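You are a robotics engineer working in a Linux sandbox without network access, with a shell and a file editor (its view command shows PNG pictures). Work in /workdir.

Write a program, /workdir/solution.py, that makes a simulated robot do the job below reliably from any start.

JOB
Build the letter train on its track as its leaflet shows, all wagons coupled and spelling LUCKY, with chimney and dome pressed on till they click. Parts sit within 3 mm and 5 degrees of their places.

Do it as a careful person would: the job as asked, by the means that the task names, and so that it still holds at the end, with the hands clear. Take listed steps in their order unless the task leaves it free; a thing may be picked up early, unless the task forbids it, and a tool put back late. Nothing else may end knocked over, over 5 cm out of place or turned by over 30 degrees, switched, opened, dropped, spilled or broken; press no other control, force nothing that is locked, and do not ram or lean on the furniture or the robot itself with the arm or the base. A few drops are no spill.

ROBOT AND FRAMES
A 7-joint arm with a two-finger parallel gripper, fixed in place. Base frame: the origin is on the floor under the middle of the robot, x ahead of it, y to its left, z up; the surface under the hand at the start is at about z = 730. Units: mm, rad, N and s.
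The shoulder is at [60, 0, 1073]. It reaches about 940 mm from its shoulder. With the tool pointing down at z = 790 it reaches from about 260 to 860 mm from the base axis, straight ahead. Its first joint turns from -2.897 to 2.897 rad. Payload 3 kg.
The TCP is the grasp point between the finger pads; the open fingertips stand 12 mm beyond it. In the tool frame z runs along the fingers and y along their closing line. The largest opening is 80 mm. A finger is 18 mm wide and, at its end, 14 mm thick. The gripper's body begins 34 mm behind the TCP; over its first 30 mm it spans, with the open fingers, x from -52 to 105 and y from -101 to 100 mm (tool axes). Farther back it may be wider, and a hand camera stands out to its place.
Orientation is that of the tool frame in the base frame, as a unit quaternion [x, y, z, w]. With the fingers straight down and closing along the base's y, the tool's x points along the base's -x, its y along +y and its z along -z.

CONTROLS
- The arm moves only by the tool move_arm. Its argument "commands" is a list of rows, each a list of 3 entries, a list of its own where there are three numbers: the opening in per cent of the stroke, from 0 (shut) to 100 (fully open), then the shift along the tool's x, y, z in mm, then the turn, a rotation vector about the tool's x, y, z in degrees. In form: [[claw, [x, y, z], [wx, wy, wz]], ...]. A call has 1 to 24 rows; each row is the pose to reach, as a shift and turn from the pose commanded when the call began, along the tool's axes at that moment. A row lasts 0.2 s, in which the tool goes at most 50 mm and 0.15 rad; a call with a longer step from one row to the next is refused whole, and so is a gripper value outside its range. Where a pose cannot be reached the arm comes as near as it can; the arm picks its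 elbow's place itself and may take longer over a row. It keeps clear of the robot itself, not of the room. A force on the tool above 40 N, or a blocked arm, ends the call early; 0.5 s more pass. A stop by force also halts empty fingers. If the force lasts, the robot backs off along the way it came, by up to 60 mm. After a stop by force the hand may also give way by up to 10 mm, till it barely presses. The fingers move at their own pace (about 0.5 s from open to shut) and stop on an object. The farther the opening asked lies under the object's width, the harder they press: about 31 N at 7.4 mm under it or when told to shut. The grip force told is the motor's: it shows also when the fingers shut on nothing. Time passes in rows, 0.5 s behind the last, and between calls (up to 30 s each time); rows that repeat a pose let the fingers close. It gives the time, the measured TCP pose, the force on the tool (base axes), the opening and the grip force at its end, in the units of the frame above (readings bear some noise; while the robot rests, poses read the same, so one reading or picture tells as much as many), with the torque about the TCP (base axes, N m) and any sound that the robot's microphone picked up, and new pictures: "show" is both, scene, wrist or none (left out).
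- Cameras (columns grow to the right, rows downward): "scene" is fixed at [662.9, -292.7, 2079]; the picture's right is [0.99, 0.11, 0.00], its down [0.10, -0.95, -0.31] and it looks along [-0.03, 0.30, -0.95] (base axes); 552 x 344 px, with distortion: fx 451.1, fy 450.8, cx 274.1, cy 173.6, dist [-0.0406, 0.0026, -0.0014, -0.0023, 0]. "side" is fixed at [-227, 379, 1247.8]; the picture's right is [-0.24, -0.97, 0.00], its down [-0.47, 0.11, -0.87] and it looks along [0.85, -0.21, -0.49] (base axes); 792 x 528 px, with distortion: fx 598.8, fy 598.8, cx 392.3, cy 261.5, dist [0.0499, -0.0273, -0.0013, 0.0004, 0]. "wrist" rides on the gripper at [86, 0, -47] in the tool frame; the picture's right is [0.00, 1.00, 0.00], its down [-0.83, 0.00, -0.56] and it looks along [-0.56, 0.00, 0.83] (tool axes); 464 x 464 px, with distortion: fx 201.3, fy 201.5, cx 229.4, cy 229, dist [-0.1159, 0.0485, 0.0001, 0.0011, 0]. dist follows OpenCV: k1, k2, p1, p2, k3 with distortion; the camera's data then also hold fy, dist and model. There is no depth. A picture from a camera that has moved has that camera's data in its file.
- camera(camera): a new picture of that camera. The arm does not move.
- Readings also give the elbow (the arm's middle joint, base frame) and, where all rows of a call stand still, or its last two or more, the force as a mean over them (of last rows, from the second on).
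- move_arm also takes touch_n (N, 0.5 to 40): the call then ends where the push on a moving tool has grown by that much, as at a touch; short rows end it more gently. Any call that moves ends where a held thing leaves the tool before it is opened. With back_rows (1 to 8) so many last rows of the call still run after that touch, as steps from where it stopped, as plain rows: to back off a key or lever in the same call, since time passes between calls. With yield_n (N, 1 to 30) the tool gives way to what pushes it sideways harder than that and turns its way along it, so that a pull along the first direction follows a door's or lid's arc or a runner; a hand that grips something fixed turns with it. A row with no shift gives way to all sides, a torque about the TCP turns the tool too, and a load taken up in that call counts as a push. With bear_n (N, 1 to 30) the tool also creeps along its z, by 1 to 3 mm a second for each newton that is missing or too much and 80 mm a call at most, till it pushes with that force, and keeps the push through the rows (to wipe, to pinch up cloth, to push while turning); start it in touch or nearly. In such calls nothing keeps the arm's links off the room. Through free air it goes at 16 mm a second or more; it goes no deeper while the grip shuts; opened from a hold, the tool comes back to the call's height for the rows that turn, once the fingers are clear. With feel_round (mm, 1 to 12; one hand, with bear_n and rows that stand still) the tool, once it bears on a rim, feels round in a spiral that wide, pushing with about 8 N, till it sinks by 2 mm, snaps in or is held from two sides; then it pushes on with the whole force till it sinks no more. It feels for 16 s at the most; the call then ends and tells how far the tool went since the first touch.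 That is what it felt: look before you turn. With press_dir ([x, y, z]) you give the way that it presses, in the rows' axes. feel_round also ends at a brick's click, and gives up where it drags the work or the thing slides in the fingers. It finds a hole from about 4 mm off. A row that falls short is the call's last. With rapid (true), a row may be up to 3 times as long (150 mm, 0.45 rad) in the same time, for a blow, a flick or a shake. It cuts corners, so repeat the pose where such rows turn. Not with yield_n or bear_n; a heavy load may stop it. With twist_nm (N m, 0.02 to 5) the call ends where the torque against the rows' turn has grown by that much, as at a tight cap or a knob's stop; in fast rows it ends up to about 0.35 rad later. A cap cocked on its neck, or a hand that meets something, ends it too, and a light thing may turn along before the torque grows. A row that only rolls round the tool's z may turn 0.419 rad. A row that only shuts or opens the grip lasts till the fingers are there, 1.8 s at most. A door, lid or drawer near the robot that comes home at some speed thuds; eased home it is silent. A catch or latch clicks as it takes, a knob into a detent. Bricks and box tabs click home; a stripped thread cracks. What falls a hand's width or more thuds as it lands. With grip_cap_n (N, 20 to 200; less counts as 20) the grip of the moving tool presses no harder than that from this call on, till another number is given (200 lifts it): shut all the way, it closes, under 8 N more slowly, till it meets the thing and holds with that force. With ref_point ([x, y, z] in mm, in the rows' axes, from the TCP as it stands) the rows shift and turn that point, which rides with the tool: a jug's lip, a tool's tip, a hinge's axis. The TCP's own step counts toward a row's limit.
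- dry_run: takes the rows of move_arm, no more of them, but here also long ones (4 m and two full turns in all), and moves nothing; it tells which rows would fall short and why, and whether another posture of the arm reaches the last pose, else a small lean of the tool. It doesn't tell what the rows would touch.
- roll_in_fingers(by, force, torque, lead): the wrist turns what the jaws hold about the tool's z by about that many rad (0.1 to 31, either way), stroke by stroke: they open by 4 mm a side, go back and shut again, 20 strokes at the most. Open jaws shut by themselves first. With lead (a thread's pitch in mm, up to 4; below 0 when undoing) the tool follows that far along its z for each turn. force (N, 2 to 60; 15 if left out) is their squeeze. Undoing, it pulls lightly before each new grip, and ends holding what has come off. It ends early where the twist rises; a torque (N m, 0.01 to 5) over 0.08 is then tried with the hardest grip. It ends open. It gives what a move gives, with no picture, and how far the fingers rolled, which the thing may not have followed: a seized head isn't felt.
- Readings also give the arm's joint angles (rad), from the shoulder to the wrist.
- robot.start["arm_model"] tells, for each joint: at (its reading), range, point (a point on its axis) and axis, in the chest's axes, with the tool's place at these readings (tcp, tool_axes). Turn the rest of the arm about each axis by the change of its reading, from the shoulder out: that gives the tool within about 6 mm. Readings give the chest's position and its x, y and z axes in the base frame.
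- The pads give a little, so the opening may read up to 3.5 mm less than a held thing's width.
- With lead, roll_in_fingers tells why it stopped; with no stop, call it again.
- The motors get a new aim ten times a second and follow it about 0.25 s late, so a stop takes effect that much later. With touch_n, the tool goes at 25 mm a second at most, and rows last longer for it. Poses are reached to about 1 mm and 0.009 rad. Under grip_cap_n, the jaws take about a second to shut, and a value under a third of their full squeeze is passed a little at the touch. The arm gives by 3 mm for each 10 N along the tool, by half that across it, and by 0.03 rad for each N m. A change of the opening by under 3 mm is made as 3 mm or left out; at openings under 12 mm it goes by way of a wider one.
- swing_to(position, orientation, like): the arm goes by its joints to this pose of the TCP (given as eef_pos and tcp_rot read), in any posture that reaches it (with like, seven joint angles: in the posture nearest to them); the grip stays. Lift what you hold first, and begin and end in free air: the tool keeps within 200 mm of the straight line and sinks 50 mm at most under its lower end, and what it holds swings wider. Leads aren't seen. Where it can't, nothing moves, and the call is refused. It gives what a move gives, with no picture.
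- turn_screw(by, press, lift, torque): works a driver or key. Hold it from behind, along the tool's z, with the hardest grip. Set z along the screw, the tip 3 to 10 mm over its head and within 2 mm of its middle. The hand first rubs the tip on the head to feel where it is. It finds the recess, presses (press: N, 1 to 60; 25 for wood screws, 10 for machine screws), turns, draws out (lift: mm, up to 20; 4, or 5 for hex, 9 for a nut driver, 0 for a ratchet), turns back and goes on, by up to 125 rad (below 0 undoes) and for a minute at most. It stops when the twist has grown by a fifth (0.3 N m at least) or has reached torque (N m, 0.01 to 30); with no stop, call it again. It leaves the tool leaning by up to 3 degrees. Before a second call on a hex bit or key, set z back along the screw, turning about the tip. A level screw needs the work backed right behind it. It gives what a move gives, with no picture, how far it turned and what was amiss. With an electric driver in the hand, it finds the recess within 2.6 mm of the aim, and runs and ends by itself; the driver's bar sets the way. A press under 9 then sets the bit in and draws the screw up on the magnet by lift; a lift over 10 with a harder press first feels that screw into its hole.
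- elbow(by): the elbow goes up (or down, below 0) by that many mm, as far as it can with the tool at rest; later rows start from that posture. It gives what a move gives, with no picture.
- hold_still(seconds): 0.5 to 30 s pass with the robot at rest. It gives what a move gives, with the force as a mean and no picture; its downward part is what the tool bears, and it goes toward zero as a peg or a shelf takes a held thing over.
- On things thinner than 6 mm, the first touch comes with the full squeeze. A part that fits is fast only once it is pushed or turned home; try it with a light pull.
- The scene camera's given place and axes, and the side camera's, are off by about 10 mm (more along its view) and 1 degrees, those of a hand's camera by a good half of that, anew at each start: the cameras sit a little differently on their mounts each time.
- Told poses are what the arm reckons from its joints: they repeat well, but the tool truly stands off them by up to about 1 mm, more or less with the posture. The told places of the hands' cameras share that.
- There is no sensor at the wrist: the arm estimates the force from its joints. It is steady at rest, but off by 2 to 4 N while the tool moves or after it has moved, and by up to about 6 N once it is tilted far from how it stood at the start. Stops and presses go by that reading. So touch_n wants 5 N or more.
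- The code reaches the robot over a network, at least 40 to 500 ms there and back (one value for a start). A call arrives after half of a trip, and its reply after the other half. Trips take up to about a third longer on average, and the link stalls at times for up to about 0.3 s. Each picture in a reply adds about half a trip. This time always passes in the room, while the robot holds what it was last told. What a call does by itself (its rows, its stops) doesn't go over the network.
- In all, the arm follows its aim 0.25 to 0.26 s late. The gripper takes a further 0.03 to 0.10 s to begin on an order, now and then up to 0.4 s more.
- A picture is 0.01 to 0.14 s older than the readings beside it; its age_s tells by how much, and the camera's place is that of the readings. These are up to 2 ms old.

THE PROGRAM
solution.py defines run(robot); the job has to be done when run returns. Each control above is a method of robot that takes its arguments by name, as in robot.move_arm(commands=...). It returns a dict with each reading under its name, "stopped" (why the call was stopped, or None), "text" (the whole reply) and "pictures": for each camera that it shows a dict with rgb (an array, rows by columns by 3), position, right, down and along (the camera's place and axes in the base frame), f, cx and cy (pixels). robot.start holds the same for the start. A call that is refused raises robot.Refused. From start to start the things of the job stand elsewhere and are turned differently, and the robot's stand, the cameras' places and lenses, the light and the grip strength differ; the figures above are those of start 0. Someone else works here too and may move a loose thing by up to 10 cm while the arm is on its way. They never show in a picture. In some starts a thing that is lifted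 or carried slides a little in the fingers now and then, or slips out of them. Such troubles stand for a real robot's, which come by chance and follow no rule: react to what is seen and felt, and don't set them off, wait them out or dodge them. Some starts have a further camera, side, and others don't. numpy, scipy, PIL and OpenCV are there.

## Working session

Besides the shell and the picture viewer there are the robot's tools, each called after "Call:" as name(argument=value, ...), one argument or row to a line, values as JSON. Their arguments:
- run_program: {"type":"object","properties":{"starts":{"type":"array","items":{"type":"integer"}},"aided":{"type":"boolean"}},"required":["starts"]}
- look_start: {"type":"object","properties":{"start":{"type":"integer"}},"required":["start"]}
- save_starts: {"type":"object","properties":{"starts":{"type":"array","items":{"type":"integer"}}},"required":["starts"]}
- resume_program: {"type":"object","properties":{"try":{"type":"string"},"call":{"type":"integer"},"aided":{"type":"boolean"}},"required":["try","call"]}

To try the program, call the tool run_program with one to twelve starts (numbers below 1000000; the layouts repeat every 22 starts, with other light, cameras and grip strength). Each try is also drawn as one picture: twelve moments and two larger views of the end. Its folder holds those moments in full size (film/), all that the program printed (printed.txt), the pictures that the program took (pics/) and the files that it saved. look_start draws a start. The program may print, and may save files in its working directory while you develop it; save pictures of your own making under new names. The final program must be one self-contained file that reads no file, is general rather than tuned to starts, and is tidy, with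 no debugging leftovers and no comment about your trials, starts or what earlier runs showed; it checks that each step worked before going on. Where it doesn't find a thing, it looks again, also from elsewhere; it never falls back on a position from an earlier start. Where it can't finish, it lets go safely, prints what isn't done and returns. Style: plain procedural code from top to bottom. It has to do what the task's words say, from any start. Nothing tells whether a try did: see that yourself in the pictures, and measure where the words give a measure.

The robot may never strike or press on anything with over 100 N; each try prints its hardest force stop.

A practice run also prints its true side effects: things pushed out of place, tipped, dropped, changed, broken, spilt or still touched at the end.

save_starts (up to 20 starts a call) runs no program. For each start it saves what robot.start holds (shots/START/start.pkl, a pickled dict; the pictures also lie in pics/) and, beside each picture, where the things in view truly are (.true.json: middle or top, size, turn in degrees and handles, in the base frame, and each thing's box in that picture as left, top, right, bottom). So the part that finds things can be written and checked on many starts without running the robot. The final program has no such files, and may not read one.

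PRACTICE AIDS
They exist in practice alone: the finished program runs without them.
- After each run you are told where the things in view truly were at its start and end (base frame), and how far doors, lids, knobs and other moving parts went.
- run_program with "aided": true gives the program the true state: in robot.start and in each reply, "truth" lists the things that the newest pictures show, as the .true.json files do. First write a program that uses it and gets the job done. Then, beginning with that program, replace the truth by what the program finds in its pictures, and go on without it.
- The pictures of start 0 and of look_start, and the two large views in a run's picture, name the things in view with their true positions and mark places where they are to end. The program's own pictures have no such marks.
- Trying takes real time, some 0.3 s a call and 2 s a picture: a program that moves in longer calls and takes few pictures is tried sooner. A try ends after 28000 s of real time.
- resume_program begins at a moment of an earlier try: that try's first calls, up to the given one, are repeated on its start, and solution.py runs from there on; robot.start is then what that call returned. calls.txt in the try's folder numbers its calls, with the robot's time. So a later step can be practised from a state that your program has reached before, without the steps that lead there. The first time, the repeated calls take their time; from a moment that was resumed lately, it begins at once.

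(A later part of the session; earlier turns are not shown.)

Call:
run_program(
  starts=[134,125,128,129,130,131,135,143],
  aided=true,
)

```text
start 134: the program ran to its end; ended at 1390 s after 672 calls; force stops 0; side effects: none; picture: runs/026_start134/film.png
truly, at the start (base frame, mm): display track middle [651.0, 381.0, 753.0], turned -47.0 degrees; engine chassis middle [296.0, 432.0, 761.0], turned -65.0 degrees; engine boiler middle [280.0, 569.0, 765.0], turned -48.0 degrees; engine cab middle [349.0, 494.0, 768.0], turned -48.0 degrees; cab roof middle [510.0, 331.0, 740.0], turned -46.0 degrees; train wagon middle [491.0, 134.0, 761.0], turned 77.0 degrees; red letter middle [696.0, 113.0, 768.0], turned -45.0 degrees; train wagon middle [579.0, 101.0, 761.0], turned 45.0 degrees; orange letter middle [864.0, 84.0, 761.0], turned 35.0 degrees; train wagon middle [632.0, 48.0, 761.0], turned 45.0 degrees; yellow letter middle [843.0, -92.0, 738.0], turned 4.0 degrees; train wagon middle [713.0, -51.0, 761.0], turned -136.0 degrees; green letter middle [597.0, 211.0, 768.0], turned -45.0 degrees; train wagon middle [761.0, -106.0, 752.0], turned -149.0 degrees; purple letter middle [647.0, 162.0, 768.0], turned -45.0 degrees; engine chimney middle [319.0, 275.0, 739.0], turned -180.0 degrees
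truly, at the end (base frame, mm): display track middle [651.0, 381.0, 753.0], turned -47.0 degrees; engine chassis middle [533.0, 508.0, 762.0], turned -47.0 degrees; engine boiler middle [514.0, 529.0, 794.0], turned -47.0 degrees; engine cab middle [549.0, 491.0, 797.0], turned 132.0 degrees; cab roof middle [549.0, 491.0, 830.0], turned 132.0 degrees; train wagon middle [744.0, 280.0, 762.0], turned -48.0 degrees; red letter middle [594.0, 442.0, 797.0], turned -49.0 degrees; train wagon middle [643.0, 389.0, 762.0], turned -46.0 degrees; orange letter middle [644.0, 388.0, 797.0], turned -47.0 degrees; train wagon middle [694.0, 335.0, 762.0], turned -47.0 degrees; yellow letter middle [695.0, 334.0, 797.0], turned -47.0 degrees; train wagon middle [593.0, 443.0, 762.0], turned -48.0 degrees; green letter middle [745.0, 279.0, 797.0], turned -48.0 degrees; train wagon middle [795.0, 225.0, 762.0], turned -47.0 degrees; purple letter middle [796.0, 224.0, 797.0], turned 133.0 degrees; engine chimney middle [503.0, 541.0, 829.0], turned -105.0 degrees
The train is built.

start 125: the program ran to its end; ended at 1187 s after 640 calls; force stops 0; side effects: none; picture: runs/026_start125/film.png
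truly, at the start (base frame, mm): display track middle [595.0, 351.0, 753.0], turned -48.0 degrees; engine chassis middle [223.0, 370.0, 761.0], turned 38.0 degrees; engine boiler middle [249.0, 480.0, 765.0], turned -45.0 degrees; engine cab middle [320.0, 408.0, 768.0], turned -45.0 degrees; cab roof middle [384.0, 344.0, 749.0], turned -45.0 degrees; train wagon middle [490.0, 178.0, 761.0], turned -41.0 degrees; red letter middle [658.0, 113.0, 768.0], turned -45.0 degrees; train wagon middle [498.0, 65.0, 754.0], turned -126.0 degrees; orange letter middle [825.0, -51.0, 761.0], turned -100.0 degrees; train wagon middle [593.0, 49.0, 761.0], turned 45.0 degrees; yellow letter middle [930.0, 45.0, 761.0], turned -112.0 degrees; train wagon middle [646.0, -4.0, 761.0], turned 45.0 degrees; green letter middle [559.0, 212.0, 768.0], turned -45.0 degrees; train wagon middle [699.0, -57.0, 761.0], turned 45.0 degrees; purple letter middle [608.0, 163.0, 768.0], turned -45.0 degrees; engine chimney middle [168.0, 394.0, 756.0], turned -131.0 degrees
truly, at the end (base frame, mm): display track middle [595.0, 352.0, 753.0], turned -48.0 degrees; engine chassis middle [478.0, 481.0, 762.0], turned -47.0 degrees; engine boiler middle [459.0, 501.0, 794.0], turned -47.0 degrees; engine cab middle [494.0, 463.0, 797.0], turned 133.0 degrees; cab roof middle [494.0, 463.0, 830.0], turned -48.0 degrees; train wagon middle [687.0, 251.0, 762.0], turned -48.0 degrees; red letter middle [538.0, 414.0, 797.0], turned -48.0 degrees; train wagon middle [737.0, 196.0, 762.0], turned -47.0 degrees; orange letter middle [588.0, 359.0, 797.0], turned 133.0 degrees; train wagon middle [637.0, 305.0, 762.0], turned -48.0 degrees; yellow letter middle [638.0, 304.0, 797.0], turned -48.0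 degrees; train wagon middle [537.0, 415.0, 762.0], turned -48.0 degrees; green letter middle [688.0, 250.0, 797.0], turned -48.0 degrees; train wagon middle [587.0, 360.0, 762.0], turned -47.0 degrees; purple letter middle [738.0, 195.0, 797.0], turned -47.0 degrees; engine chimney middle [447.0, 513.0, 829.0], turned 103.0 degrees
The train is built.

start 128: the program ran to its end; ended at 1508 s after 771 calls; force stops 0; side effects: none; picture: runs/026_start128/film.png
truly, at the start (base frame, mm): display track middle [651.0, 443.0, 753.0], turned -46.0 degrees; engine chassis middle [301.0, 429.0, 761.0], turned 66.0 degrees; engine boiler middle [302.0, 670.0, 746.0], turned -158.0 degrees; engine cab middle [431.0, 481.0, 768.0], turned -45.0 degrees; cab roof middle [580.0, 373.0, 740.0], turned 32.0 degrees; train wagon middle [555.0, 252.0, 761.0], turned -90.0 degrees; red letter middle [804.0, 209.0, 753.0], turned -37.0 degrees; train wagon middle [595.0, 161.0, 761.0], turned -141.0 degrees; orange letter middle [940.0, 100.0, 761.0], turned -50.0 degrees; train wagon middle [664.0, 119.0, 761.0], turned 45.0 degrees; yellow letter middle [879.0, 140.0, 761.0], turned -88.0 degrees; train wagon middle [717.0, 66.0, 761.0], turned 45.0 degrees; green letter middle [629.0, 283.0, 768.0], turned -45.0 degrees; train wagon middle [811.0, -17.0, 753.0], turned -84.0 degrees; purple letter middle [679.0, 233.0, 768.0], turned -45.0 degrees; engine chimney middle [314.0, 549.0, 756.0], turned 130.0 degrees
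truly, at the end (base frame, mm): display track middle [651.0, 444.0, 753.0], turned -46.0 degrees; engine chassis middle [532.0, 569.0, 762.0], turned -46.0 degrees; engine boiler middle [512.0, 589.0, 794.0], turned -46.0 degrees; engine cab middle [549.0, 551.0, 797.0], turned 134.0 degrees; cab roof middle [549.0, 551.0, 830.0], turned -46.0 degrees; train wagon middle [746.0, 344.0, 762.0], turned -47.0 degrees; red letter middle [594.0, 504.0, 797.0], turned -47.0 degrees; train wagon middle [593.0, 505.0, 762.0], turned -46.0 degrees; orange letter middle [645.0, 450.0, 797.0], turned -47.0 degrees; train wagon middle [644.0, 451.0, 762.0], turned -46.0 degrees; yellow letter middle [696.0, 397.0, 797.0], turned -46.0 degrees; train wagon middle [695.0, 398.0, 762.0], turned -46.0 degrees; green letter middle [748.0, 343.0, 797.0], turned -47.0 degrees; train wagon middle [798.0, 292.0, 762.0], turned -46.0 degrees; purple letter middle [799.0, 291.0, 797.0], turned 134.0 degrees; engine chimney middle [501.0, 601.0, 829.0], turned 132.0 degrees
The train is built.

start 129: the program ran to its end; ended at 4053 s after 2167 calls; force stops 0; side effects: none; picture: runs/026_start129/film.png
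truly, at the start (base frame, mm): display track middle [530.0, 363.0, 753.0], turned -46.0 degrees; engine chassis middle [109.0, 405.0, 761.0], turned 161.0 degrees; engine boiler middle [226.0, 488.0, 765.0], turned -53.0 degrees; engine cab middle [288.0, 407.0, 768.0], turned -53.0 degrees; cab roof middle [410.0, 288.0, 743.0], turned -116.0 degrees; train wagon middle [370.0, 167.0, 752.0], turned 51.0 degrees; red letter middle [599.0, 118.0, 768.0], turned -46.0 degrees; train wagon middle [481.0, 109.0, 761.0], turned 44.0 degrees; orange letter middle [780.0, -33.0, 761.0], turned 39.0 degrees; train wagon middle [532.0, 55.0, 761.0], turned 44.0 degrees; yellow letter middle [816.0, 49.0, 738.0], turned -58.0 degrees; train wagon middle [587.0, 13.0, 761.0], turned -145.0 degrees; green letter middle [502.0, 219.0, 768.0], turned -46.0 degrees; train wagon middle [638.0, -111.0, 752.0], turned -143.0 degrees; purple letter middle [550.0, 169.0, 768.0], turned -46.0 degrees; engine chimney middle [234.0, 389.0, 756.0], turned 103.0 degrees
truly, at the end (base frame, mm): display track middle [511.0, 380.0, 753.0], turned -46.0 degrees; engine chassis middle [390.0, 505.0, 762.0], turned -46.0 degrees; engine boiler middle [370.0, 526.0, 794.0], turned -46.0 degrees; engine cab middle [406.0, 488.0, 797.0], turned 134.0 degrees; cab roof middle [406.0, 488.0, 830.0], turned -46.0 degrees; train wagon middle [658.0, 228.0, 762.0], turned -46.0 degrees; red letter middle [453.0, 440.0, 797.0], turned -47.0 degrees; train wagon middle [555.0, 335.0, 762.0], turned -46.0 degrees; orange letter middle [504.0, 387.0, 797.0], turned 134.0 degrees; train wagon middle [503.0, 388.0, 762.0], turned -46.0 degrees; yellow letter middle [556.0, 334.0, 797.0], turned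 -46.0 degrees; train wagon middle [452.0, 441.0, 762.0], turned -47.0 degrees; green letter middle [607.0, 280.0, 797.0], turned -46.0 degrees; train wagon middle [606.0, 281.0, 762.0], turned -46.0 degrees; purple letter middle [659.0, 227.0, 797.0], turned -47.0 degrees; engine chimney middle [358.0, 538.0, 829.0], turned 100.0 degrees
The train is built.

start 130: the program ran to its end; ended at 1675 s after 828 calls; force stops 0; side effects: none; picture: runs/026_start130/film.png
truly, at the start (base frame, mm): display track middle [624.0, 337.0, 753.0], turned -46.0 degrees; engine chassis middle [126.0, 405.0, 752.0], turned 140.0 degrees; engine boiler middle [268.0, 482.0, 765.0], turned -42.0 degrees; engine cab middle [344.0, 414.0, 768.0], turned -42.0 degrees; cab roof middle [457.0, 247.0, 740.0], turned 54.0 degrees; train wagon middle [436.0, 116.0, 752.0], turned 155.0 degrees; red letter middle [658.0, 113.0, 768.0], turned -45.0 degrees; train wagon middle [540.0, 102.0, 761.0], turned 45.0 degrees; orange letter middle [711.0, -116.0, 761.0], turned 44.0 degrees; train wagon middle [596.0, 21.0, 761.0], turned -105.0 degrees; yellow letter middle [707.0, 64.0, 768.0], turned -45.0 degrees; train wagon middle [830.0, 58.0, 744.0], turned -92.0 degrees; green letter middle [559.0, 212.0, 768.0], turned -45.0 degrees; train wagon middle [680.0, -53.0, 761.0], turned -161.0 degrees; purple letter middle [650.0, 223.0, 750.0], turned 135.0 degrees; engine chimney middle [293.0, 379.0, 756.0], turned 25.0 degrees
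truly, at the end (base frame, mm): display track middle [624.0, 337.0, 753.0], turned -46.0 degrees; engine chassis middle [504.0, 463.0, 762.0], turned -47.0 degrees; engine boiler middle [484.0, 483.0, 794.0], turned -46.0 degrees; engine cab middle [520.0, 445.0, 797.0], turned 133.0 degrees; cab roof middle [520.0, 446.0, 830.0], turned -46.0 degrees; train wagon middle [718.0, 237.0, 762.0], turned -46.0 degrees; red letter middle [566.0, 398.0, 797.0], turned -47.0 degrees; train wagon middle [615.0, 345.0, 762.0], turned -46.0 degrees; orange letter middle [616.0, 344.0, 797.0], turned -46.0 degrees; train wagon middle [565.0, 399.0, 762.0], turned -47.0 degrees; yellow letter middle [668.0, 290.0, 797.0], turned -46.0 degrees; train wagon middle [770.0, 184.0, 762.0], turned -46.0 degrees; green letter middle [719.0, 236.0, 797.0], turned -46.0 degrees; train wagon middle [667.0, 291.0, 762.0], turned -46.0 degrees; purple letter middle [771.0, 183.0, 797.0], turned 134.0 degrees; engine chimney middle [473.0, 495.0, 829.0], turned -152.0 degrees
The train is built.

start 131: the program ran to its end; ended at 1529 s after 713 calls; force stops 0; side effects: none; picture: runs/026_start131/film.png
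truly, at the start (base frame, mm): display track middle [589.0, 460.0, 753.0], turned -49.0 degrees; engine chassis middle [181.0, 480.0, 755.0], turned -95.0 degrees; engine boiler middle [326.0, 526.0, 765.0], turned -47.0 degrees; engine cab middle [396.0, 452.0, 768.0], turned -47.0 degrees; cab roof middle [481.0, 262.0, 740.0], turned 121.0 degrees; train wagon middle [517.0, 200.0, 761.0], turned 52.0 degrees; red letter middle [693.0, 148.0, 768.0], turned -45.0 degrees; train wagon middle [575.0, 137.0, 761.0], turned 45.0 degrees; orange letter middle [825.0, 144.0, 761.0], turned 4.0 degrees; train wagon middle [599.0, 33.0, 753.0], turned -32.0 degrees; yellow letter middle [742.0, 99.0, 768.0], turned -45.0 degrees; train wagon middle [718.0, -88.0, 753.0], turned -133.0 degrees; green letter middle [655.0, 291.0, 750.0], turned 125.0 degrees; train wagon middle [885.0, 71.0, 744.0], turned 135.0 degrees; purple letter middle [643.0, 198.0, 768.0], turned -45.0 degrees; engine chimney middle [282.0, 422.0, 756.0], turned -169.0 degrees
truly, at the end (base frame, mm): display track middle [589.0, 460.0, 753.0], turned -49.0 degrees; engine chassis middle [476.0, 591.0, 762.0], turned -49.0 degrees; engine boiler middle [457.0, 612.0, 794.0], turned -49.0 degrees; engine cab middle [492.0, 573.0, 797.0], turned -49.0 degrees; cab roof middle [492.0, 573.0, 830.0], turned -49.0 degrees; train wagon middle [582.0, 468.0, 762.0], turned -49.0 degrees; red letter middle [535.0, 523.0, 797.0], turned -49.0 degrees; train wagon middle [534.0, 524.0, 762.0], turned -49.0 degrees; orange letter middle [583.0, 467.0, 797.0], turned -49.0 degrees; train wagon middle [681.0, 357.0, 762.0], turned -49.0 degrees; yellow letter middle [632.0, 411.0, 797.0], turned -47.0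 degrees; train wagon middle [631.0, 412.0, 762.0], turned -47.0 degrees; green letter middle [682.0, 356.0, 797.0], turned -49.0 degrees; train wagon middle [730.0, 301.0, 762.0], turned -49.0 degrees; purple letter middle [731.0, 301.0, 797.0], turned 131.0 degrees; engine chimney middle [446.0, 624.0, 829.0], turned 179.0 degrees
The train is built.

start 135: the program ran to its end; ended at 1645 s after 793 calls; force stops 0; side effects: none; picture: runs/026_start135/film.png
truly, at the start (base frame, mm): display track middle [336.0, 676.0, 753.0], turned 0.0 degrees; engine chassis middle [4.0, 425.0, 761.0], turned -151.0 degrees; engine boiler middle [-39.0, 531.0, 765.0], turned 4.0 degrees; engine cab middle [63.0, 539.0, 768.0], turned 4.0 degrees; cab roof middle [152.0, 546.0, 749.0], turned 4.0 degrees; train wagon middle [289.0, 447.0, 752.0], turned 98.0 degrees; red letter middle [485.0, 545.0, 768.0], turned 0.0 degrees; train wagon middle [410.0, 454.0, 761.0], turned 90.0 degrees; orange letter middle [721.0, 606.0, 761.0], turned 133.0 degrees; train wagon middle [492.0, 400.0, 754.0], turned -85.0 degrees; yellow letter middle [555.0, 545.0, 768.0], turned 0.0 degrees; train wagon middle [653.0, 603.0, 754.0], turned 103.0 degrees; green letter middle [345.0, 545.0, 768.0], turned 0.0 degrees; train wagon middle [667.0, 426.0, 761.0], turned 28.0 degrees; purple letter middle [415.0, 545.0, 768.0], turned 0.0 degrees; engine chimney middle [112.0, 419.0, 756.0], turned 126.0 degrees
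truly, at the end (base frame, mm): display track middle [333.0, 673.0, 753.0], turned 0.0 degrees; engine chassis middle [159.0, 674.0, 762.0], turned 0.0 degrees; engine boiler middle [131.0, 674.0, 794.0], turned 0.0 degrees; engine cab middle [183.0, 674.0, 797.0], turned 0.0 degrees; cab roof middle [183.0, 674.0, 830.0], turned 0.0 degrees; train wagon middle [469.0, 673.0, 762.0], turned 0.0 degrees; red letter middle [248.0, 674.0, 797.0], turned -1.0 degrees; train wagon middle [322.0, 673.0, 762.0], turned 1.0 degrees; orange letter middle [323.0, 673.0, 797.0], turned -179.0 degrees; train wagon middle [396.0, 674.0, 762.0], turned 0.0 degrees; yellow letter middle [397.0, 674.0, 797.0], turned 0.0 degrees; train wagon middle [544.0, 674.0, 762.0], turned 0.0 degrees; green letter middle [470.0, 674.0, 797.0], turned 0.0 degrees; train wagon middle [247.0, 673.0, 762.0], turned -1.0 degrees; purple letter middle [546.0, 674.0, 797.0], turned -180.0 degrees; engine chimney middle [114.0, 674.0, 829.0], turned 145.0 degrees
The train is built.

start 143: the program ran to its end; ended at 1734 s after 903 calls; force stops 0; side effects: none; picture: runs/026_start143/film.png
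truly, at the start (base frame, mm): display track middle [726.0, 428.0, 753.0], turned -42.0 degrees; engine chassis middle [432.0, 444.0, 761.0], turned 125.0 degrees; engine boiler middle [425.0, 562.0, 765.0], turned -45.0 degrees; engine cab middle [497.0, 490.0, 768.0], turned -45.0 degrees; cab roof middle [579.0, 318.0, 742.0], turned 78.0 degrees; train wagon middle [630.0, 243.0, 761.0], turned 72.0 degrees; red letter middle [799.0, 184.0, 768.0], turned -45.0 degrees; train wagon middle [657.0, 147.0, 761.0], turned -143.0 degrees; orange letter middle [857.0, -73.0, 761.0], turned -130.0 degrees; train wagon middle [734.0, 119.0, 761.0], turned 45.0 degrees; yellow letter middle [849.0, 135.0, 768.0], turned -45.0 degrees; train wagon middle [948.0, 121.0, 751.0], turned -117.0 degrees; green letter middle [700.0, 283.0, 768.0], turned -45.0 degrees; train wagon middle [757.0, 18.0, 753.0], turned 148.0 degrees; purple letter middle [749.0, 233.0, 768.0], turned -45.0 degrees; engine chimney middle [357.0, 389.0, 739.0], turned -129.0 degrees
truly, at the end (base frame, mm): display track middle [722.0, 425.0, 753.0], turned -43.0 degrees; engine chassis middle [597.0, 544.0, 762.0], turned -44.0 degrees; engine boiler middle [576.0, 564.0, 794.0], turned -44.0 degrees; engine cab middle [614.0, 528.0, 797.0], turned 136.0 degrees; cab roof middle [614.0, 528.0, 830.0], turned -44.0 degrees; train wagon middle [714.0, 433.0, 762.0], turned -44.0 degrees; red letter middle [662.0, 483.0, 797.0], turned -43.0 degrees; train wagon middle [767.0, 382.0, 762.0], turned -44.0 degrees; orange letter middle [715.0, 433.0, 797.0], turned -44.0 degrees; train wagon middle [661.0, 483.0, 762.0], turned -43.0 degrees; yellow letter middle [768.0, 381.0, 797.0], turned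 -43.0 degrees; train wagon middle [875.0, 281.0, 762.0], turned -44.0 degrees; green letter middle [823.0, 330.0, 797.0], turned -43.0 degrees; train wagon middle [822.0, 331.0, 762.0], turned -43.0 degrees; purple letter middle [876.0, 280.0, 797.0], turned 136.0 degrees; engine chimney middle [564.0, 576.0, 829.0], turned -30.0 degrees
The train is built.
```

```bash
cd /workdir && cp solution.py dev/sol_026.py && for d in runs/026_*; do echo $d; grep -a '^TRUE\|^END' $d/log.txt | cut -c1-700; done; cat dev/sm.sh; grep -a '^==\|^review\|^REVIEW\|^true_up\|^move_track\|^put_aside' runs/026_start129/log.txt | cut -c1-260
```

```text
runs/026_start125
TRUE track est [ 1.  -0.1] | chassis [-0.4  0.2  0.1] t0 | cab [-0.4 -0.1  0.4] t0 | L [-0.5 -0.5 -0.1] t0 | boiler [ 0.3 -0.4  0.2] t0 | K [-0.3  0.1 -0.1] t0 | wagon [-0.  -0.6  0. ] t0 | wagon [-0.4  0.1  0. ] t0 | wagon [-0.7 -0.5  0. ] t0 | wagon [-0.1  0.  -0. ] t0 | wagon [-0.3 -0.6  0. ] t0 | Y [ 0.1  0.1 -0.1] t0 | C [ 0.1 -0.6 -0.1] t0 | U [-0.2 -0.5 -0.1] t0 | roof [-0.4 -0.2  0.2] t0 | chimney [ 0.2 -1.3  1.2] t0
END t1186 real 1418 cpu 172 rss 361
runs/026_start128
TRUE track est [-0.   0.6] | chassis [1.2 1.3 0.4] t0 | cab [1.9 1.  0.7] t0 | L [0.9 0.7 0.2] t0 | boiler [1.1 0.8 0.5] t0 | K [ 1.7 -0.4  0.2] t0 | wagon [ 1.1 -0.2  0.4] t0 | wagon [0.8 0.7 0.4] t0 | wagon [ 0.6 -0.3  0.4] t0 | wagon [ 0.9 -1.2  0.4] t0 | wagon [0.4 0.1 0.4] t0 | Y [0.6 0.1 0.2] t0 | C [ 0.8 -0.3  0.2] t0 | U [ 1.2 -0.1  0.2] t0 | roof [1.9 1.  0.5] t0 | chimney [1.8 1.2 1.5] t0
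END t1508 real 1658 cpu 160 rss 361
runs/026_start129
TRUE track est [ 0.7 -0.5] | chassis [-0.2 -0.2  0.1] t0 | cab [-0.9 -0.5  0.4] t0 | L [ 0.2 -0.   0. ] t0 | boiler [-1.  -0.   0.3] t0 | K [ 0.3 -0.4  0.1] t0 | wagon [-0.1  0.4  0.2] t0 | wagon [-0.4 -0.2  0.2] t0 | wagon [ 0.2 -0.4  0.2] t0 | wagon [ 0.1 -0.1  0.1] t0 | wagon [0.4 0.2 0.3] t0 | Y [0.6 0.2 0.1] t0 | C [0.  0.4 0.1] t0 | U [-0.2 -0.2  0. ] t0 | roof [-1.  -0.5  0.3] t0 | chimney [-1.1 -0.3  1.3] t0
END t4052 real 4546 cpu 364 rss 361
runs/026_start130
TRUE track est [-0.4 -0.2] | chassis [-0.2  0.3  0. ] t0 | cab [-0.3 -0.6  0.3] t0 | L [-0.5  0.2 -0.1] t0 | boiler [-0.3 -0.4  0.2] t0 | K [ 0.3 -1.1  0. ] t0 | wagon [-1.1 -1.   0.1] t0 | wagon [ 0.4 -0.2  0.2] t0 | wagon [ 0.2 -1.1  0.2] t0 | wagon [-0.6  0.2  0.1] t0 | wagon [-0.1 -0.7  0.1] t0 | Y [ 0.6 -0.2  0.1] t0 | C [ 0.1 -0.7  0. ] t0 | U [-0.9 -1.  -0. ] t0 | roof [-1.   0.   0.2] t0 | chimney [ 0.3 -0.1  1.2] t0
END t1674 real 1806 cpu 193 rss 361
runs/026_start131
TRUE track est [0.3 0.1] | chassis [0.8 1.6 0.3] t0 | cab [0.8 1.7 0.6] t0 | L [0.7 1.  0.2] t0 | boiler [0.7 1.2 0.4] t0 | K [1.2 1.2 0.2] t0 | wagon [0.3 0.  0.3] t0 | wagon [0.6 0.9 0.3] t0 | wagon [ 0.7 -0.1  0.3] t0 | wagon [1.1 1.1 0.3] t0 | wagon [1.5 1.  0.4] t0 | Y [0.9 1.7 0.2] t0 | C [ 0.9 -0.   0.2] t0 | U [0.5 0.1 0.2] t0 | roof [0.8 1.7 0.4] t0 | chimney [1.3 0.8 1.4] t0
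END t1528 real 1634 cpu 156 rss 358
runs/026_start134
TRUE track est [-1.3 -0.5] | chassis [ 0.4 -0.   0.4] t0 | cab [-0.3  0.1  0.7] t0 | L [ 0.2 -0.3  0.3] t0 | boiler [0.3 0.3 0.6] t0 | K [ 0.4 -0.6  0.3] t0 | wagon [ 0.1 -0.3  0.4] t0 | wagon [ 0.2 -0.6  0.4] t0 | wagon [-0.1  0.2  0.4] t0 | wagon [-0.4 -0.4  0.4] t0 | wagon [ 1.3 -0.7  0.4] t0 | Y [ 1.4 -0.6  0.3] t0 | C [0.1 0.2 0.3] t0 | U [-0.2 -0.4  0.3] t0 | roof [-0.3  0.1  0.6] t0 | chimney [0.9 0.4 1.6] t0
END t1389 real 1508 cpu 149 rss 362
runs/026_start135
TRUE track est [0.1 0.4] | chassis [-0.2  0.7  0.1] t0 | cab [-0.3  0.7  0.4] t0 | L [-1.3  0.8 -0. ] t0 | boiler [-0.   0.6  0.2] t0 | K [-1.3  1.2  0.1] t0 | wagon [-0.1  1.4  0.3] t0 | wagon [-0.  -0.   0.1] t0 | wagon [-1.  -0.2  0.1] t0 | wagon [-1.1  0.2  0.2] t0 | wagon [-0.1  1.1  0.2] t0 | Y [0.7 1.4 0.1] t0 | C [-0.3  1.1  0.1] t0 | U [-0.3 -0.   0. ] t0 | roof [-0.3  0.7  0.2] t0 | chimney [-0.1  0.6  1.2] t0
END t1644 real 1794 cpu 164 rss 365
runs/026_start143
TRUE track est [ 0.4 -0.4] | chassis [1.2 0.4 0.3] t0 | cab [0.5 0.5 0.6] t0 | L [0.2 0.8 0.2] t0 | boiler [0.4 0.4 0.5] t0 | K [0.4 0.5 0.2] t0 | wagon [-0.8 -0.2  0.4] t0 | wagon [0.8 0.1 0.3] t0 | wagon [0.2 0.6 0.4] t0 | wagon [-0.4  0.3  0.3] t0 | wagon [-0.9  0.8  0.4] t0 | Y [-0.8  0.7  0.2] t0 | C [-0.6 -0.3  0.2] t0 | U [-0.9  1.   0.2] t0 | roof [0.5 0.5 0.5] t0 | chimney [0.3 0.9 1.5] t0
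END t1733 real 1868 cpu 193 rss 362
#!/bin/bash
# summary of runs: per step, number of picks, lowering pecks, losses, final misfit
for d in /workdir/runs/$1*; do python - "$d" <<'P'
import sys,re
d=sys.argv[1];t=open(d+'/log.txt').read()
out=[]
for blk in re.split(r'\n(?=== \w+ #)',t)[1:]:
    name=blk.split()[1];picks=len(re.findall(r'^ *pick #',blk,re.M));lose=re.findall(r'LOSE (\w+)',blk);sd=blk.count('set_down_anywhere')
    pecks=sum(len(re.findall(r'settle',b.split(' ->')[0]))-1 for b in blk.split('lower #')[1:] if 'settle' in b.split(' ->')[0])
    m=re.search(r'== done \[(.*?)\]',blk);e=[float(x) for x in m.group(1).split()] if m else None
    s=name+('' if picks==1 else f' {picks}picks')+(f' {pecks}pecks' if pecks else '')+(f' {sd}setdown' if sd else '')+(f' lost:{",".join(lose)}' if lose else '')
    s+=' FAIL' if e is None else (f' x{e[0]:.1f}' if name in('chassis','wagon') else '')+(f' !{e}' if max(map(abs,e[1:]))>1.3 else '')
    out.append(s)
print(d.split('/')[-1],'|',' | '.join(out),'|',t.strip().split('\n')[-1],'EXC' if 'Traceback' in t else '')
P
done
move_track #41
== chassis #41 t79 real 279
== done [ 1.17  0.59 -0.12] [-0.1 -0.1  0.3]
== wagon #106 t245 real 419
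== done [ 0.79  0.4  -0.13] [-0.1  0.  -0.2]
== wagon #162 t362 real 529
== done [-0.25  0.24 -0.25] [-0.1 -0.1 -0.3]
== wagon #223 t477 real 624
== done [-0.82  0.19 -0.06] [-0.2 -0.1 -0.2]
== wagon #254 t535 real 672
== done [ 0.31  0.47 -0.16] [-0.3 -0.   0.1]
== wagon #292 t608 real 743
== done [-0.16  0.08 -0.12] [-0.5 -0.1  0.3]
== boiler #324 t669 real 802
== done [-0.11  0.37  0.59] [-0.3  0.1 -0.2]
== cab #354 t734 real 863
== FAILED
review #1484
REVIEW chassis [-2.6 -0.6  1.5] | wagon [-1.1  0.5 -0.2] | wagon [-0.6  0.2 -0.4] | wagon [-0.6  0.2 -0.5] | wagon [-0.7  0.6 -0.6] | wagon [ 0.2  0.2 -0.6] | boiler NO [-231.8    1.6  -51.5] | cab NO [-130.8 -161.2  -27.4] | roof NO [273.1  26.9 -69.2] | chim
== boiler #1510 t2661 real 3313
== done [ 0.46 -0.06  0.69] [ 0.2  0.3 -0.1]
== cab #1582 t2834 real 3465
== done [0.13 0.04 0.01] [ -4.4   1.1 178.9]
== roof #1621 t2913 real 3527
== done [0.24 0.17 0.82] [  -0.2   -0.2 -179.3]
== chimney #1651 t2965 real 3575
== FAILED
review #1782
REVIEW chassis [-1.8 -1.3  1. ] | wagon [-1.3  0.  -0.3] | wagon [-0.6 -0.1 -0.2] | wagon [-0.6  0.1 -0.2] | wagon [-0.6  0.5 -0.3] | wagon [-0.1  0.3 -0.4] | boiler [-1.2  0.9 -1.4] | cab [-0.5 -0.5 -0.1] | roof [0.3 0.2 1. ] | chimney NO [-0.8 -0.2 -0.8] | d
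== chimney #1808 t3281 real 3835
== done [ 0.06 -0.24 -0.01] [   0.9    1.4 -145.1]
== dome #1816 t3305 real 3849
== done [ 0.05 -0.48  0.87] [0.1 0.6 3.8]
== L #1868 t3414 real 3951
== done [0.12 0.07 0.49] [ 0.  -0.2  0.1]
== U #1900 t3479 real 4013
== done [0.23 0.07 0.28] [  -0.1    0.5 -179.7]
== C #1934 t3546 real 4073
== done [0.33 0.11 0.7 ] [ 0.2 -0.1  0. ]
== K #2059 t3829 real 4338
== done [0.32 0.28 0.39] [-0.1  0.1  0.1]
== Y #2093 t3888 real 4404
== done [0.19 0.26 0.53] [  0.   -0.5 179.7]
review #2124
REVIEW chassis [-1.8 -1.3  1. ] | wagon [-0.7  0.1 -0.4] | wagon [-0.4  0.1 -0.4] | wagon [-0.4  0.2 -0.2] | wagon [-0.4 -0.2 -0.2] | wagon [ 0.1  0.5 -0. ] | boiler [-0.6  1.4 -1.7] | cab [-0.5 -0.3 -0.1] | roof [0.2 0.  0.9] | chimney [-0.7  0.3 -0.1] | dome
true_up #2164
```

```bash
cd /workdir && dev/sm.sh 026 | cut -c1-600; awk '/^== cab #354/,/^review #1484/' runs/026_start129/log.txt | grep -av 'refit\|settle' | cut -c1-210 | head -110
```

```text
026_start125 | chassis x-0.5 | wagon x-0.2 | wagon x-0.6 | wagon x-0.1 | wagon lost:wagon x0.1 | wagon x0.2 | boiler | cab | roof | chimney | dome 3pecks | L | U | C | K | Y | END t1186 real 1418 cpu 172 rss 361 
026_start128 | chassis x-0.6 | wagon 2picks lost:wagon x-0.2 | wagon x-0.5 | wagon x-0.0 | wagon x0.4 | wagon x-0.1 | boiler 2picks | cab | roof | chimney | dome 3picks | L 3picks | U | C | K | Y | END t1508 real 1658 cpu 160 rss 361 
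026_start129 | chassis 2picks 1setdown x1.2 | wagon 2picks 1setdown x0.8 | wagon 2picks lost:wagon x-0.2 | wagon x-0.8 | wagon x0.3 | wagon x-0.2 | boiler | cab 13picks 115pecks 6setdown lost:cab,boiler,cab FAIL | boiler 3picks | cab | roof | chimney FAIL | chimney 0picks | dome | L | U | C 4picks lost:C | K | Y | END t4052 real 4546 cpu 364 rss 361 
026_start130 | chassis x-0.3 | wagon x0.8 | wagon x-0.8 | wagon x-1.0 | wagon x0.8 | wagon x0.9 | boiler 2picks lost:boiler | cab | roof | chimney | dome 4picks lost:dome,dome,dome | L | U 3picks lost:U | C 1pecks | K | Y 2picks | END t1674 real 1806 cpu 193 rss 361 
026_start131 | chassis x0.8 | wagon x0.3 | wagon x-0.3 | wagon x0.4 | wagon x-0.6 | wagon 2picks x1.0 | boiler | cab | roof | chimney | dome 2picks | L | U | C 2picks lost:C | K 2picks | Y | END t1528 real 1634 cpu 156 rss 358 
026_start134 | chassis x-0.3 | wagon x-0.1 | wagon x-0.6 | wagon x-0.9 | wagon x-1.4 | wagon x0.5 | boiler | cab | roof | chimney | dome | L | U | C 3picks | K | Y | END t1389 real 1508 cpu 149 rss 362 
026_start135 | chassis x0.2 | wagon x-0.5 | wagon x-0.7 | wagon x0.1 | wagon x-0.8 | wagon 2picks 1pecks x-0.4 | boiler 1pecks | cab | roof | chimney | dome 3pecks | L | U | C | K | Y 2picks | END t1644 real 1794 cpu 164 rss 365 
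026_start143 | chassis x-0.2 | wagon x-0.3 | wagon x0.1 | wagon x0.2 | wagon 4pecks x-0.1 | wagon 3picks 1setdown x0.9 | boiler | cab | roof | chimney 2picks | dome | L | U | C | K | Y 2picks | END t1733 real 1868 cpu 193 rss 362 
== cab #354 t734 real 863
  examine cab #354
    travel True [0.8 0.4] q [ 1.05  0.24  0.    2.47  0.04  0.46 -2.65] now [-0.24  0.73  1.2   2.39 -1.03  0.79 -1.93]
    travel True [0.7 0.3] q [ 1.05  0.21  0.    2.55  0.05  0.35 -0.56] now [ 0.07  0.37  0.88  2.51 -0.64  0.44 -0.07]
   -> True [288.  407.  767.7] up [-0.  0.  1.] [-0.02  0.29  0.14] [0.3 0.1 0.1]
  plan cab cost 1.6 y[ 0. -1.  0.] z[ 0.  0. -1.] at[ 0.   0.  21.9] w37.7 o47 tw0 lean 0 q[ 1.06  0.42 -0.    2.47 -0.01  0.25 -1.15] places 1 1.8s
  pick #360
    travel True [1.  0.3] q [ 1.06  0.42 -0.    2.47 -0.01  0.25 -1.15] now [ 0.01  0.49  0.94  2.45 -0.83  0.54 -0.58]
    #366 t766 move_arm z768.9 F[1.2 0.7 1.1] w47.0  
   -> True width 38.0 for 37.7
  in hand True [-0.1  -0.79 -0.14] [-1.3  0.8  0.3]
  place chassis [31. -0. 28.] up[0. 0. 1.] lean 0 q[ 0.91  0.58 -0.    2.03 -0.01  0.53 -1.43]
  lower #369
    #370 t773 move_arm z823.1 F[ 1.1 -1.8  6.4] w37.7  
    travel True [1.4 0.2] q [ 0.91  0.58 -0.    2.03 -0.01  0.53 -1.43] now [ 0.11  0.76  0.83  1.97 -0.82  0.8  -0.91]
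    in hand False [0. 0. 0.] [0. 0. 0.]
   -> False [-0.04  0.34 25.33] [0.2 0.  0.1]
  in hand False [0. 0. 0.] [0. 0. 0.]
  set_down_anywhere #372
    #373 t781 move_arm z802.8 F[ 0.4 -0.9 17.7] w38.0  
    travel True [4.6 0.2] q [ 1.28  0.37 -0.    2.42 -0.04  0.38 -1.03] now [ 0.31  0.59  0.88  2.35 -0.91  0.6  -0.43]
    #374 t782 move_arm z803.0 F[-0.5  0.1  3.4] w38.0 stopped in row 2: the force on the tool changed by as much a 
    let_go #374
  examine cab #376
    travel True [0.5 0.2] q [ 1.28  0.16  0.    2.49  0.02  0.46 -0.31] now [ 0.21  0.32  1.    2.46 -0.52  0.53  0.07]
    travel True [0.4 0.3] q [ 1.27  0.19  0.    2.41  0.04  0.56 -2.43] now [-0.04  0.68  1.26  2.35 -0.92  0.82 -1.77]
   -> True [200.5 464.5 777.7] up [-0.  0.  1.] [  2.25  -0.1  -23.95] [ -0.2   0.4 179.7]
  plan cab cost 1.5 y[0. 1. 0.] z[ 0.  0. -1.] at[ 0.   0.  21.9] w37.7 o47 tw0 lean 0 q[ 1.28  0.42 -0.    2.42 -0.01  0.31 -1.06] places 1 1.0s
  pick #384
    travel True [0.5 0.3] q [ 1.28  0.42 -0.    2.42 -0.01  0.31 -1.06] now [ 0.26  0.49  0.94  2.4  -0.77  0.58 -0.53]
    #393 t822 move_arm z778.4 F[0.  0.3 0.3] w47.0  
   -> True width 38.0 for 37.7
  in hand True [ 0.08 -0.27  0.21] [ 0.  -0.2 -0.1]
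  place chassis [31. -0. 28.] up[-0. -0.  1.] lean 0 q[ 0.91  0.58 -0.    2.03 -0.01  0.53 -1.43]
  lower #396
    in hand True [-0.16  0.11 -0.31] [-0.2  0.2 -0. ]
    #401 t836 move_arm z799.2 F[ 0.1 -0.5  1.9] w38.0 stopped in row 10: the force on the tool changed by as much  
   -> True [-0.45 -0.52  1.97] [-0.2 -0.   0.2]
  #402 t837 move_arm z799.4 F[ 1.3 -2.1  2. ] w38.0  
  #403 t838 move_arm z799.5 F[ 1.8 -2.3  1.3] w38.0  
  drawn 1.4 0.7
  let_go #403
  examine cab #405
    travel True [0.6 0.3] q [ 0.91  0.46  0.    1.99  0.01  0.72 -3.03] now [-0.07  0.85  1.08  1.93 -0.92  1.   -2.47]
   -> True [436.5 479.2 796.9] up [-0.05  0.16  0.99] [-1.26 -9.43 -1.58] [ 9.6  2.7 -1.1]
  rolled chassis by 6.0 to 6.3 0.6s
  plan cab cost 1.7 y[ 0. -1.  0.] z[ 0.  0. -1.] at[ 2.   0.  21.9] w37.7 o47 tw0 lean 9 q[ 0.91  0.66 -0.    1.83 -0.04  0.82 -1.38] places 1 0.5s
  pick #413
    #418 t874 move_arm z797.7 F[ 0.5 -0.2  2.8] w47.0  
   -> True width 38.0 for 37.7
  in hand True [-0.04 -0.17 -0.03] [-0.2 -0.3 -0.3]
  place chassis [31. -0. 28.] up[0. 0. 1.] lean 0 q[ 0.9   0.58 -0.    2.03 -0.01  0.53 -1.44]
  lower #421
    in hand True [ 0.09 -0.3   0.12] [-0.1  0.   0. ]
    #425 t884 move_arm z807.0 F[ 0.5 -0.9  2. ] w38.0 stopped in row 6: the force on the tool changed by as much a 
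    in hand True [-0.08  0.2  -0.16] [-0.1  0.1 -0.1]
    #431 t893 move_arm z807.0 F[ 1.5 -0.9  3.1] w38.0 stopped in row 7: the force on the tool changed by as much a 
    in hand True [ 0.08 -0.24  0.16] [ 0.2 -0.3  0.3]
    #435 t898 move_arm z807.1 F[ 0.5 -0.9  2.5] w38.0 stopped in row 6: the force on the tool changed by as much a 
    in hand True [-0.09  0.24 -0.18] [-0.2  0.4 -0.3]
    #439 t904 move_arm z799.3 F[ 0.9 -0.3  2.2] w38.0 stopped in row 9: the force on the tool changed by as much a 
   -> True [-1.75  0.1   1.72] [ 0.   0.1 -0.2]
  #440 t905 move_arm z799.6 F[ 1.2 -0.3  1.5] w38.0  
  #441 t906 move_arm z799.9 F[ 2.8 -0.1  2.3] w38.0  
  #442 t908 move_arm z800.5 F[3.  0.2 1.9] w38.0  
  drawn 4.5 0.7
  let_go #442
  examine cab #444
    travel True [0.7 0.4] q [ 0.91  0.46  0.    1.99  0.01  0.72 -3.03] now [-0.03  0.81  1.03  1.94 -0.86  0.96 -2.49]
   -> True [436.3 479.6 796.8] up [-0.04  0.15  0.99] [ 0.51  9.95 -2.3 ] [ -3.3  14.  178.5]
  rolled chassis by 6.0 to 8.5 0.5s
  plan cab cost 1.9 y[0. 1. 0.] z[ 0.  0. -1.] at[-4.   0.  23.9] w37.7 o47 tw0 lean 8 q[ 0.9   0.65 -0.    1.84 -0.03  0.8  -1.4 ] places 1 0.4s
  pick #452
    #459 t945 move_arm z800.2 F[-0.8 -0.4  1.9] w47.0  
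   -> True width 38.0 for 37.7
  in hand True [ 0.14 -0.31  0.23] [-0.2  0.4 -0.2]
  place chassis [31. -0. 28.] up[-0. -0.  1.] lean 0 q[ 0.89  0.57 -0.    2.04 -0.01  0.53 -1.45]
  lower #462
    in hand True [-0.15  0.1  -0.28] [-0.  -0.2 -0.1]
    #467 t957 move_arm z809.9 F[-0.4 -0.1  3. ] w38.0 stopped in row 6: the force on the tool changed by as much a 
    in hand True [ 0.05 -0.36  0.06] [-0.  -0.2  0.2]
    #471 t962 move_arm z809.6 F[-0.9  0.4  3.4] w38.0 stopped in row 6: the force on the tool changed by as much a 
    in hand True [0.02 0.09 0.05] [ 0.1  0.1 -0.2]
    #476 t969 move_arm z809.9 F[-0.2  0.6  3.3] w38.0 stopped in row 6: the force on the tool changed by as much a 
    in hand True [-0.13  0.06 -0.22] [-0.  0.  0.]
    #480 t974 move_arm z809.6 F[ 0.1 -0.2  3.5] w38.0 stopped in row 6: the force on the tool changed by as much a 
    in hand True [-0.05 -0.06 -0.08] [-0.   0.1  0. ]
    #485 t981 move_arm z809.7 F[ 0.2 -0.4  2.8] w38.0 stopped in row 6: the force on the tool changed by as much a 
    in hand True [0.15 0.08 0.25] [-0.  -0.2  0.1]
    #493 t993 move_arm z809.9 F[0.7 0.8 1.9] w38.0 stopped in row 4: the force on the tool changed by as much a 
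    in hand True [-0.06 -0.11 -0.1 ] [ 0.   0.2 -0. ]
    #497 t998 move_arm z809.7 F[ 0.6 -0.5  3. ] w38.0 stopped in row 7: the force on the tool changed by as much a 
    in hand True [0.05 0.09 0.08] [-0.1  0.2 -0.2]
    #501 t1003 move_arm z809.5 F[-0.2  0.4  2.6] w38.0 stopped in row 6: the force on the tool changed by as much a 
   -> False [ 2.4   0.39 20.22] [-0.3  0.  -0. ]
  in hand True [-0.22 -0.09 -0.4 ] [-0.   0.1 -0.1]
  place chassis [31. -0. 28.] up[-0. -0.  1.] lean 0 q[ 0.89  0.57 -0.    2.04 -0.01  0.53 -1.45]
  lower #503
    in hand True [0.23 0.09 0.42] [ 0.1 -0.3  0.5]
    #508 t1013 move_arm z809.7 F[-0.3  0.8  1.6] w38.0 stopped in row 6: the force on the tool changed by as much a 
    in hand True [-0.12  0.04 -0.2 ] [ 0.  0. -0.]
    #512 t1018 move_arm z809.6 F[ 0.4 -0.7  3.6] w38.0 stopped in row 7: the force on the tool changed by as much a 
    in hand True [ 0.09 -0.06  0.14] [ 0.1  0.1 -0.1]
    #516 t1023 move_arm z809.8 F[0.9 0.4 2.9] w38.0 stopped in row 6: the force on the tool changed by as much a 
    in hand True [0.12 0.03 0.22] [-0.2 -0.1  0.2]
    #523 t1033 move_arm z809.6 F[ 1.2 -0.8  2.5] w38.0 stopped in row 6: the force on the tool changed by as much a 
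    in hand True [-0.04  0.25 -0.07] [0.1 0.  0. ]
    #527 t1038 move_arm z809.6 F[ 0.4 -0.5  1.4] w38.0 stopped in row 6: the force on the tool changed by as much a 
    in hand True [ 0.05 -0.13  0.09] [-0.1 -0.2 -0.3]
    #535 t1050 move_arm z809.6 F[-0.1  0.9  2.4] w38.0 stopped in row 6: the force on the tool changed by as much a 
```

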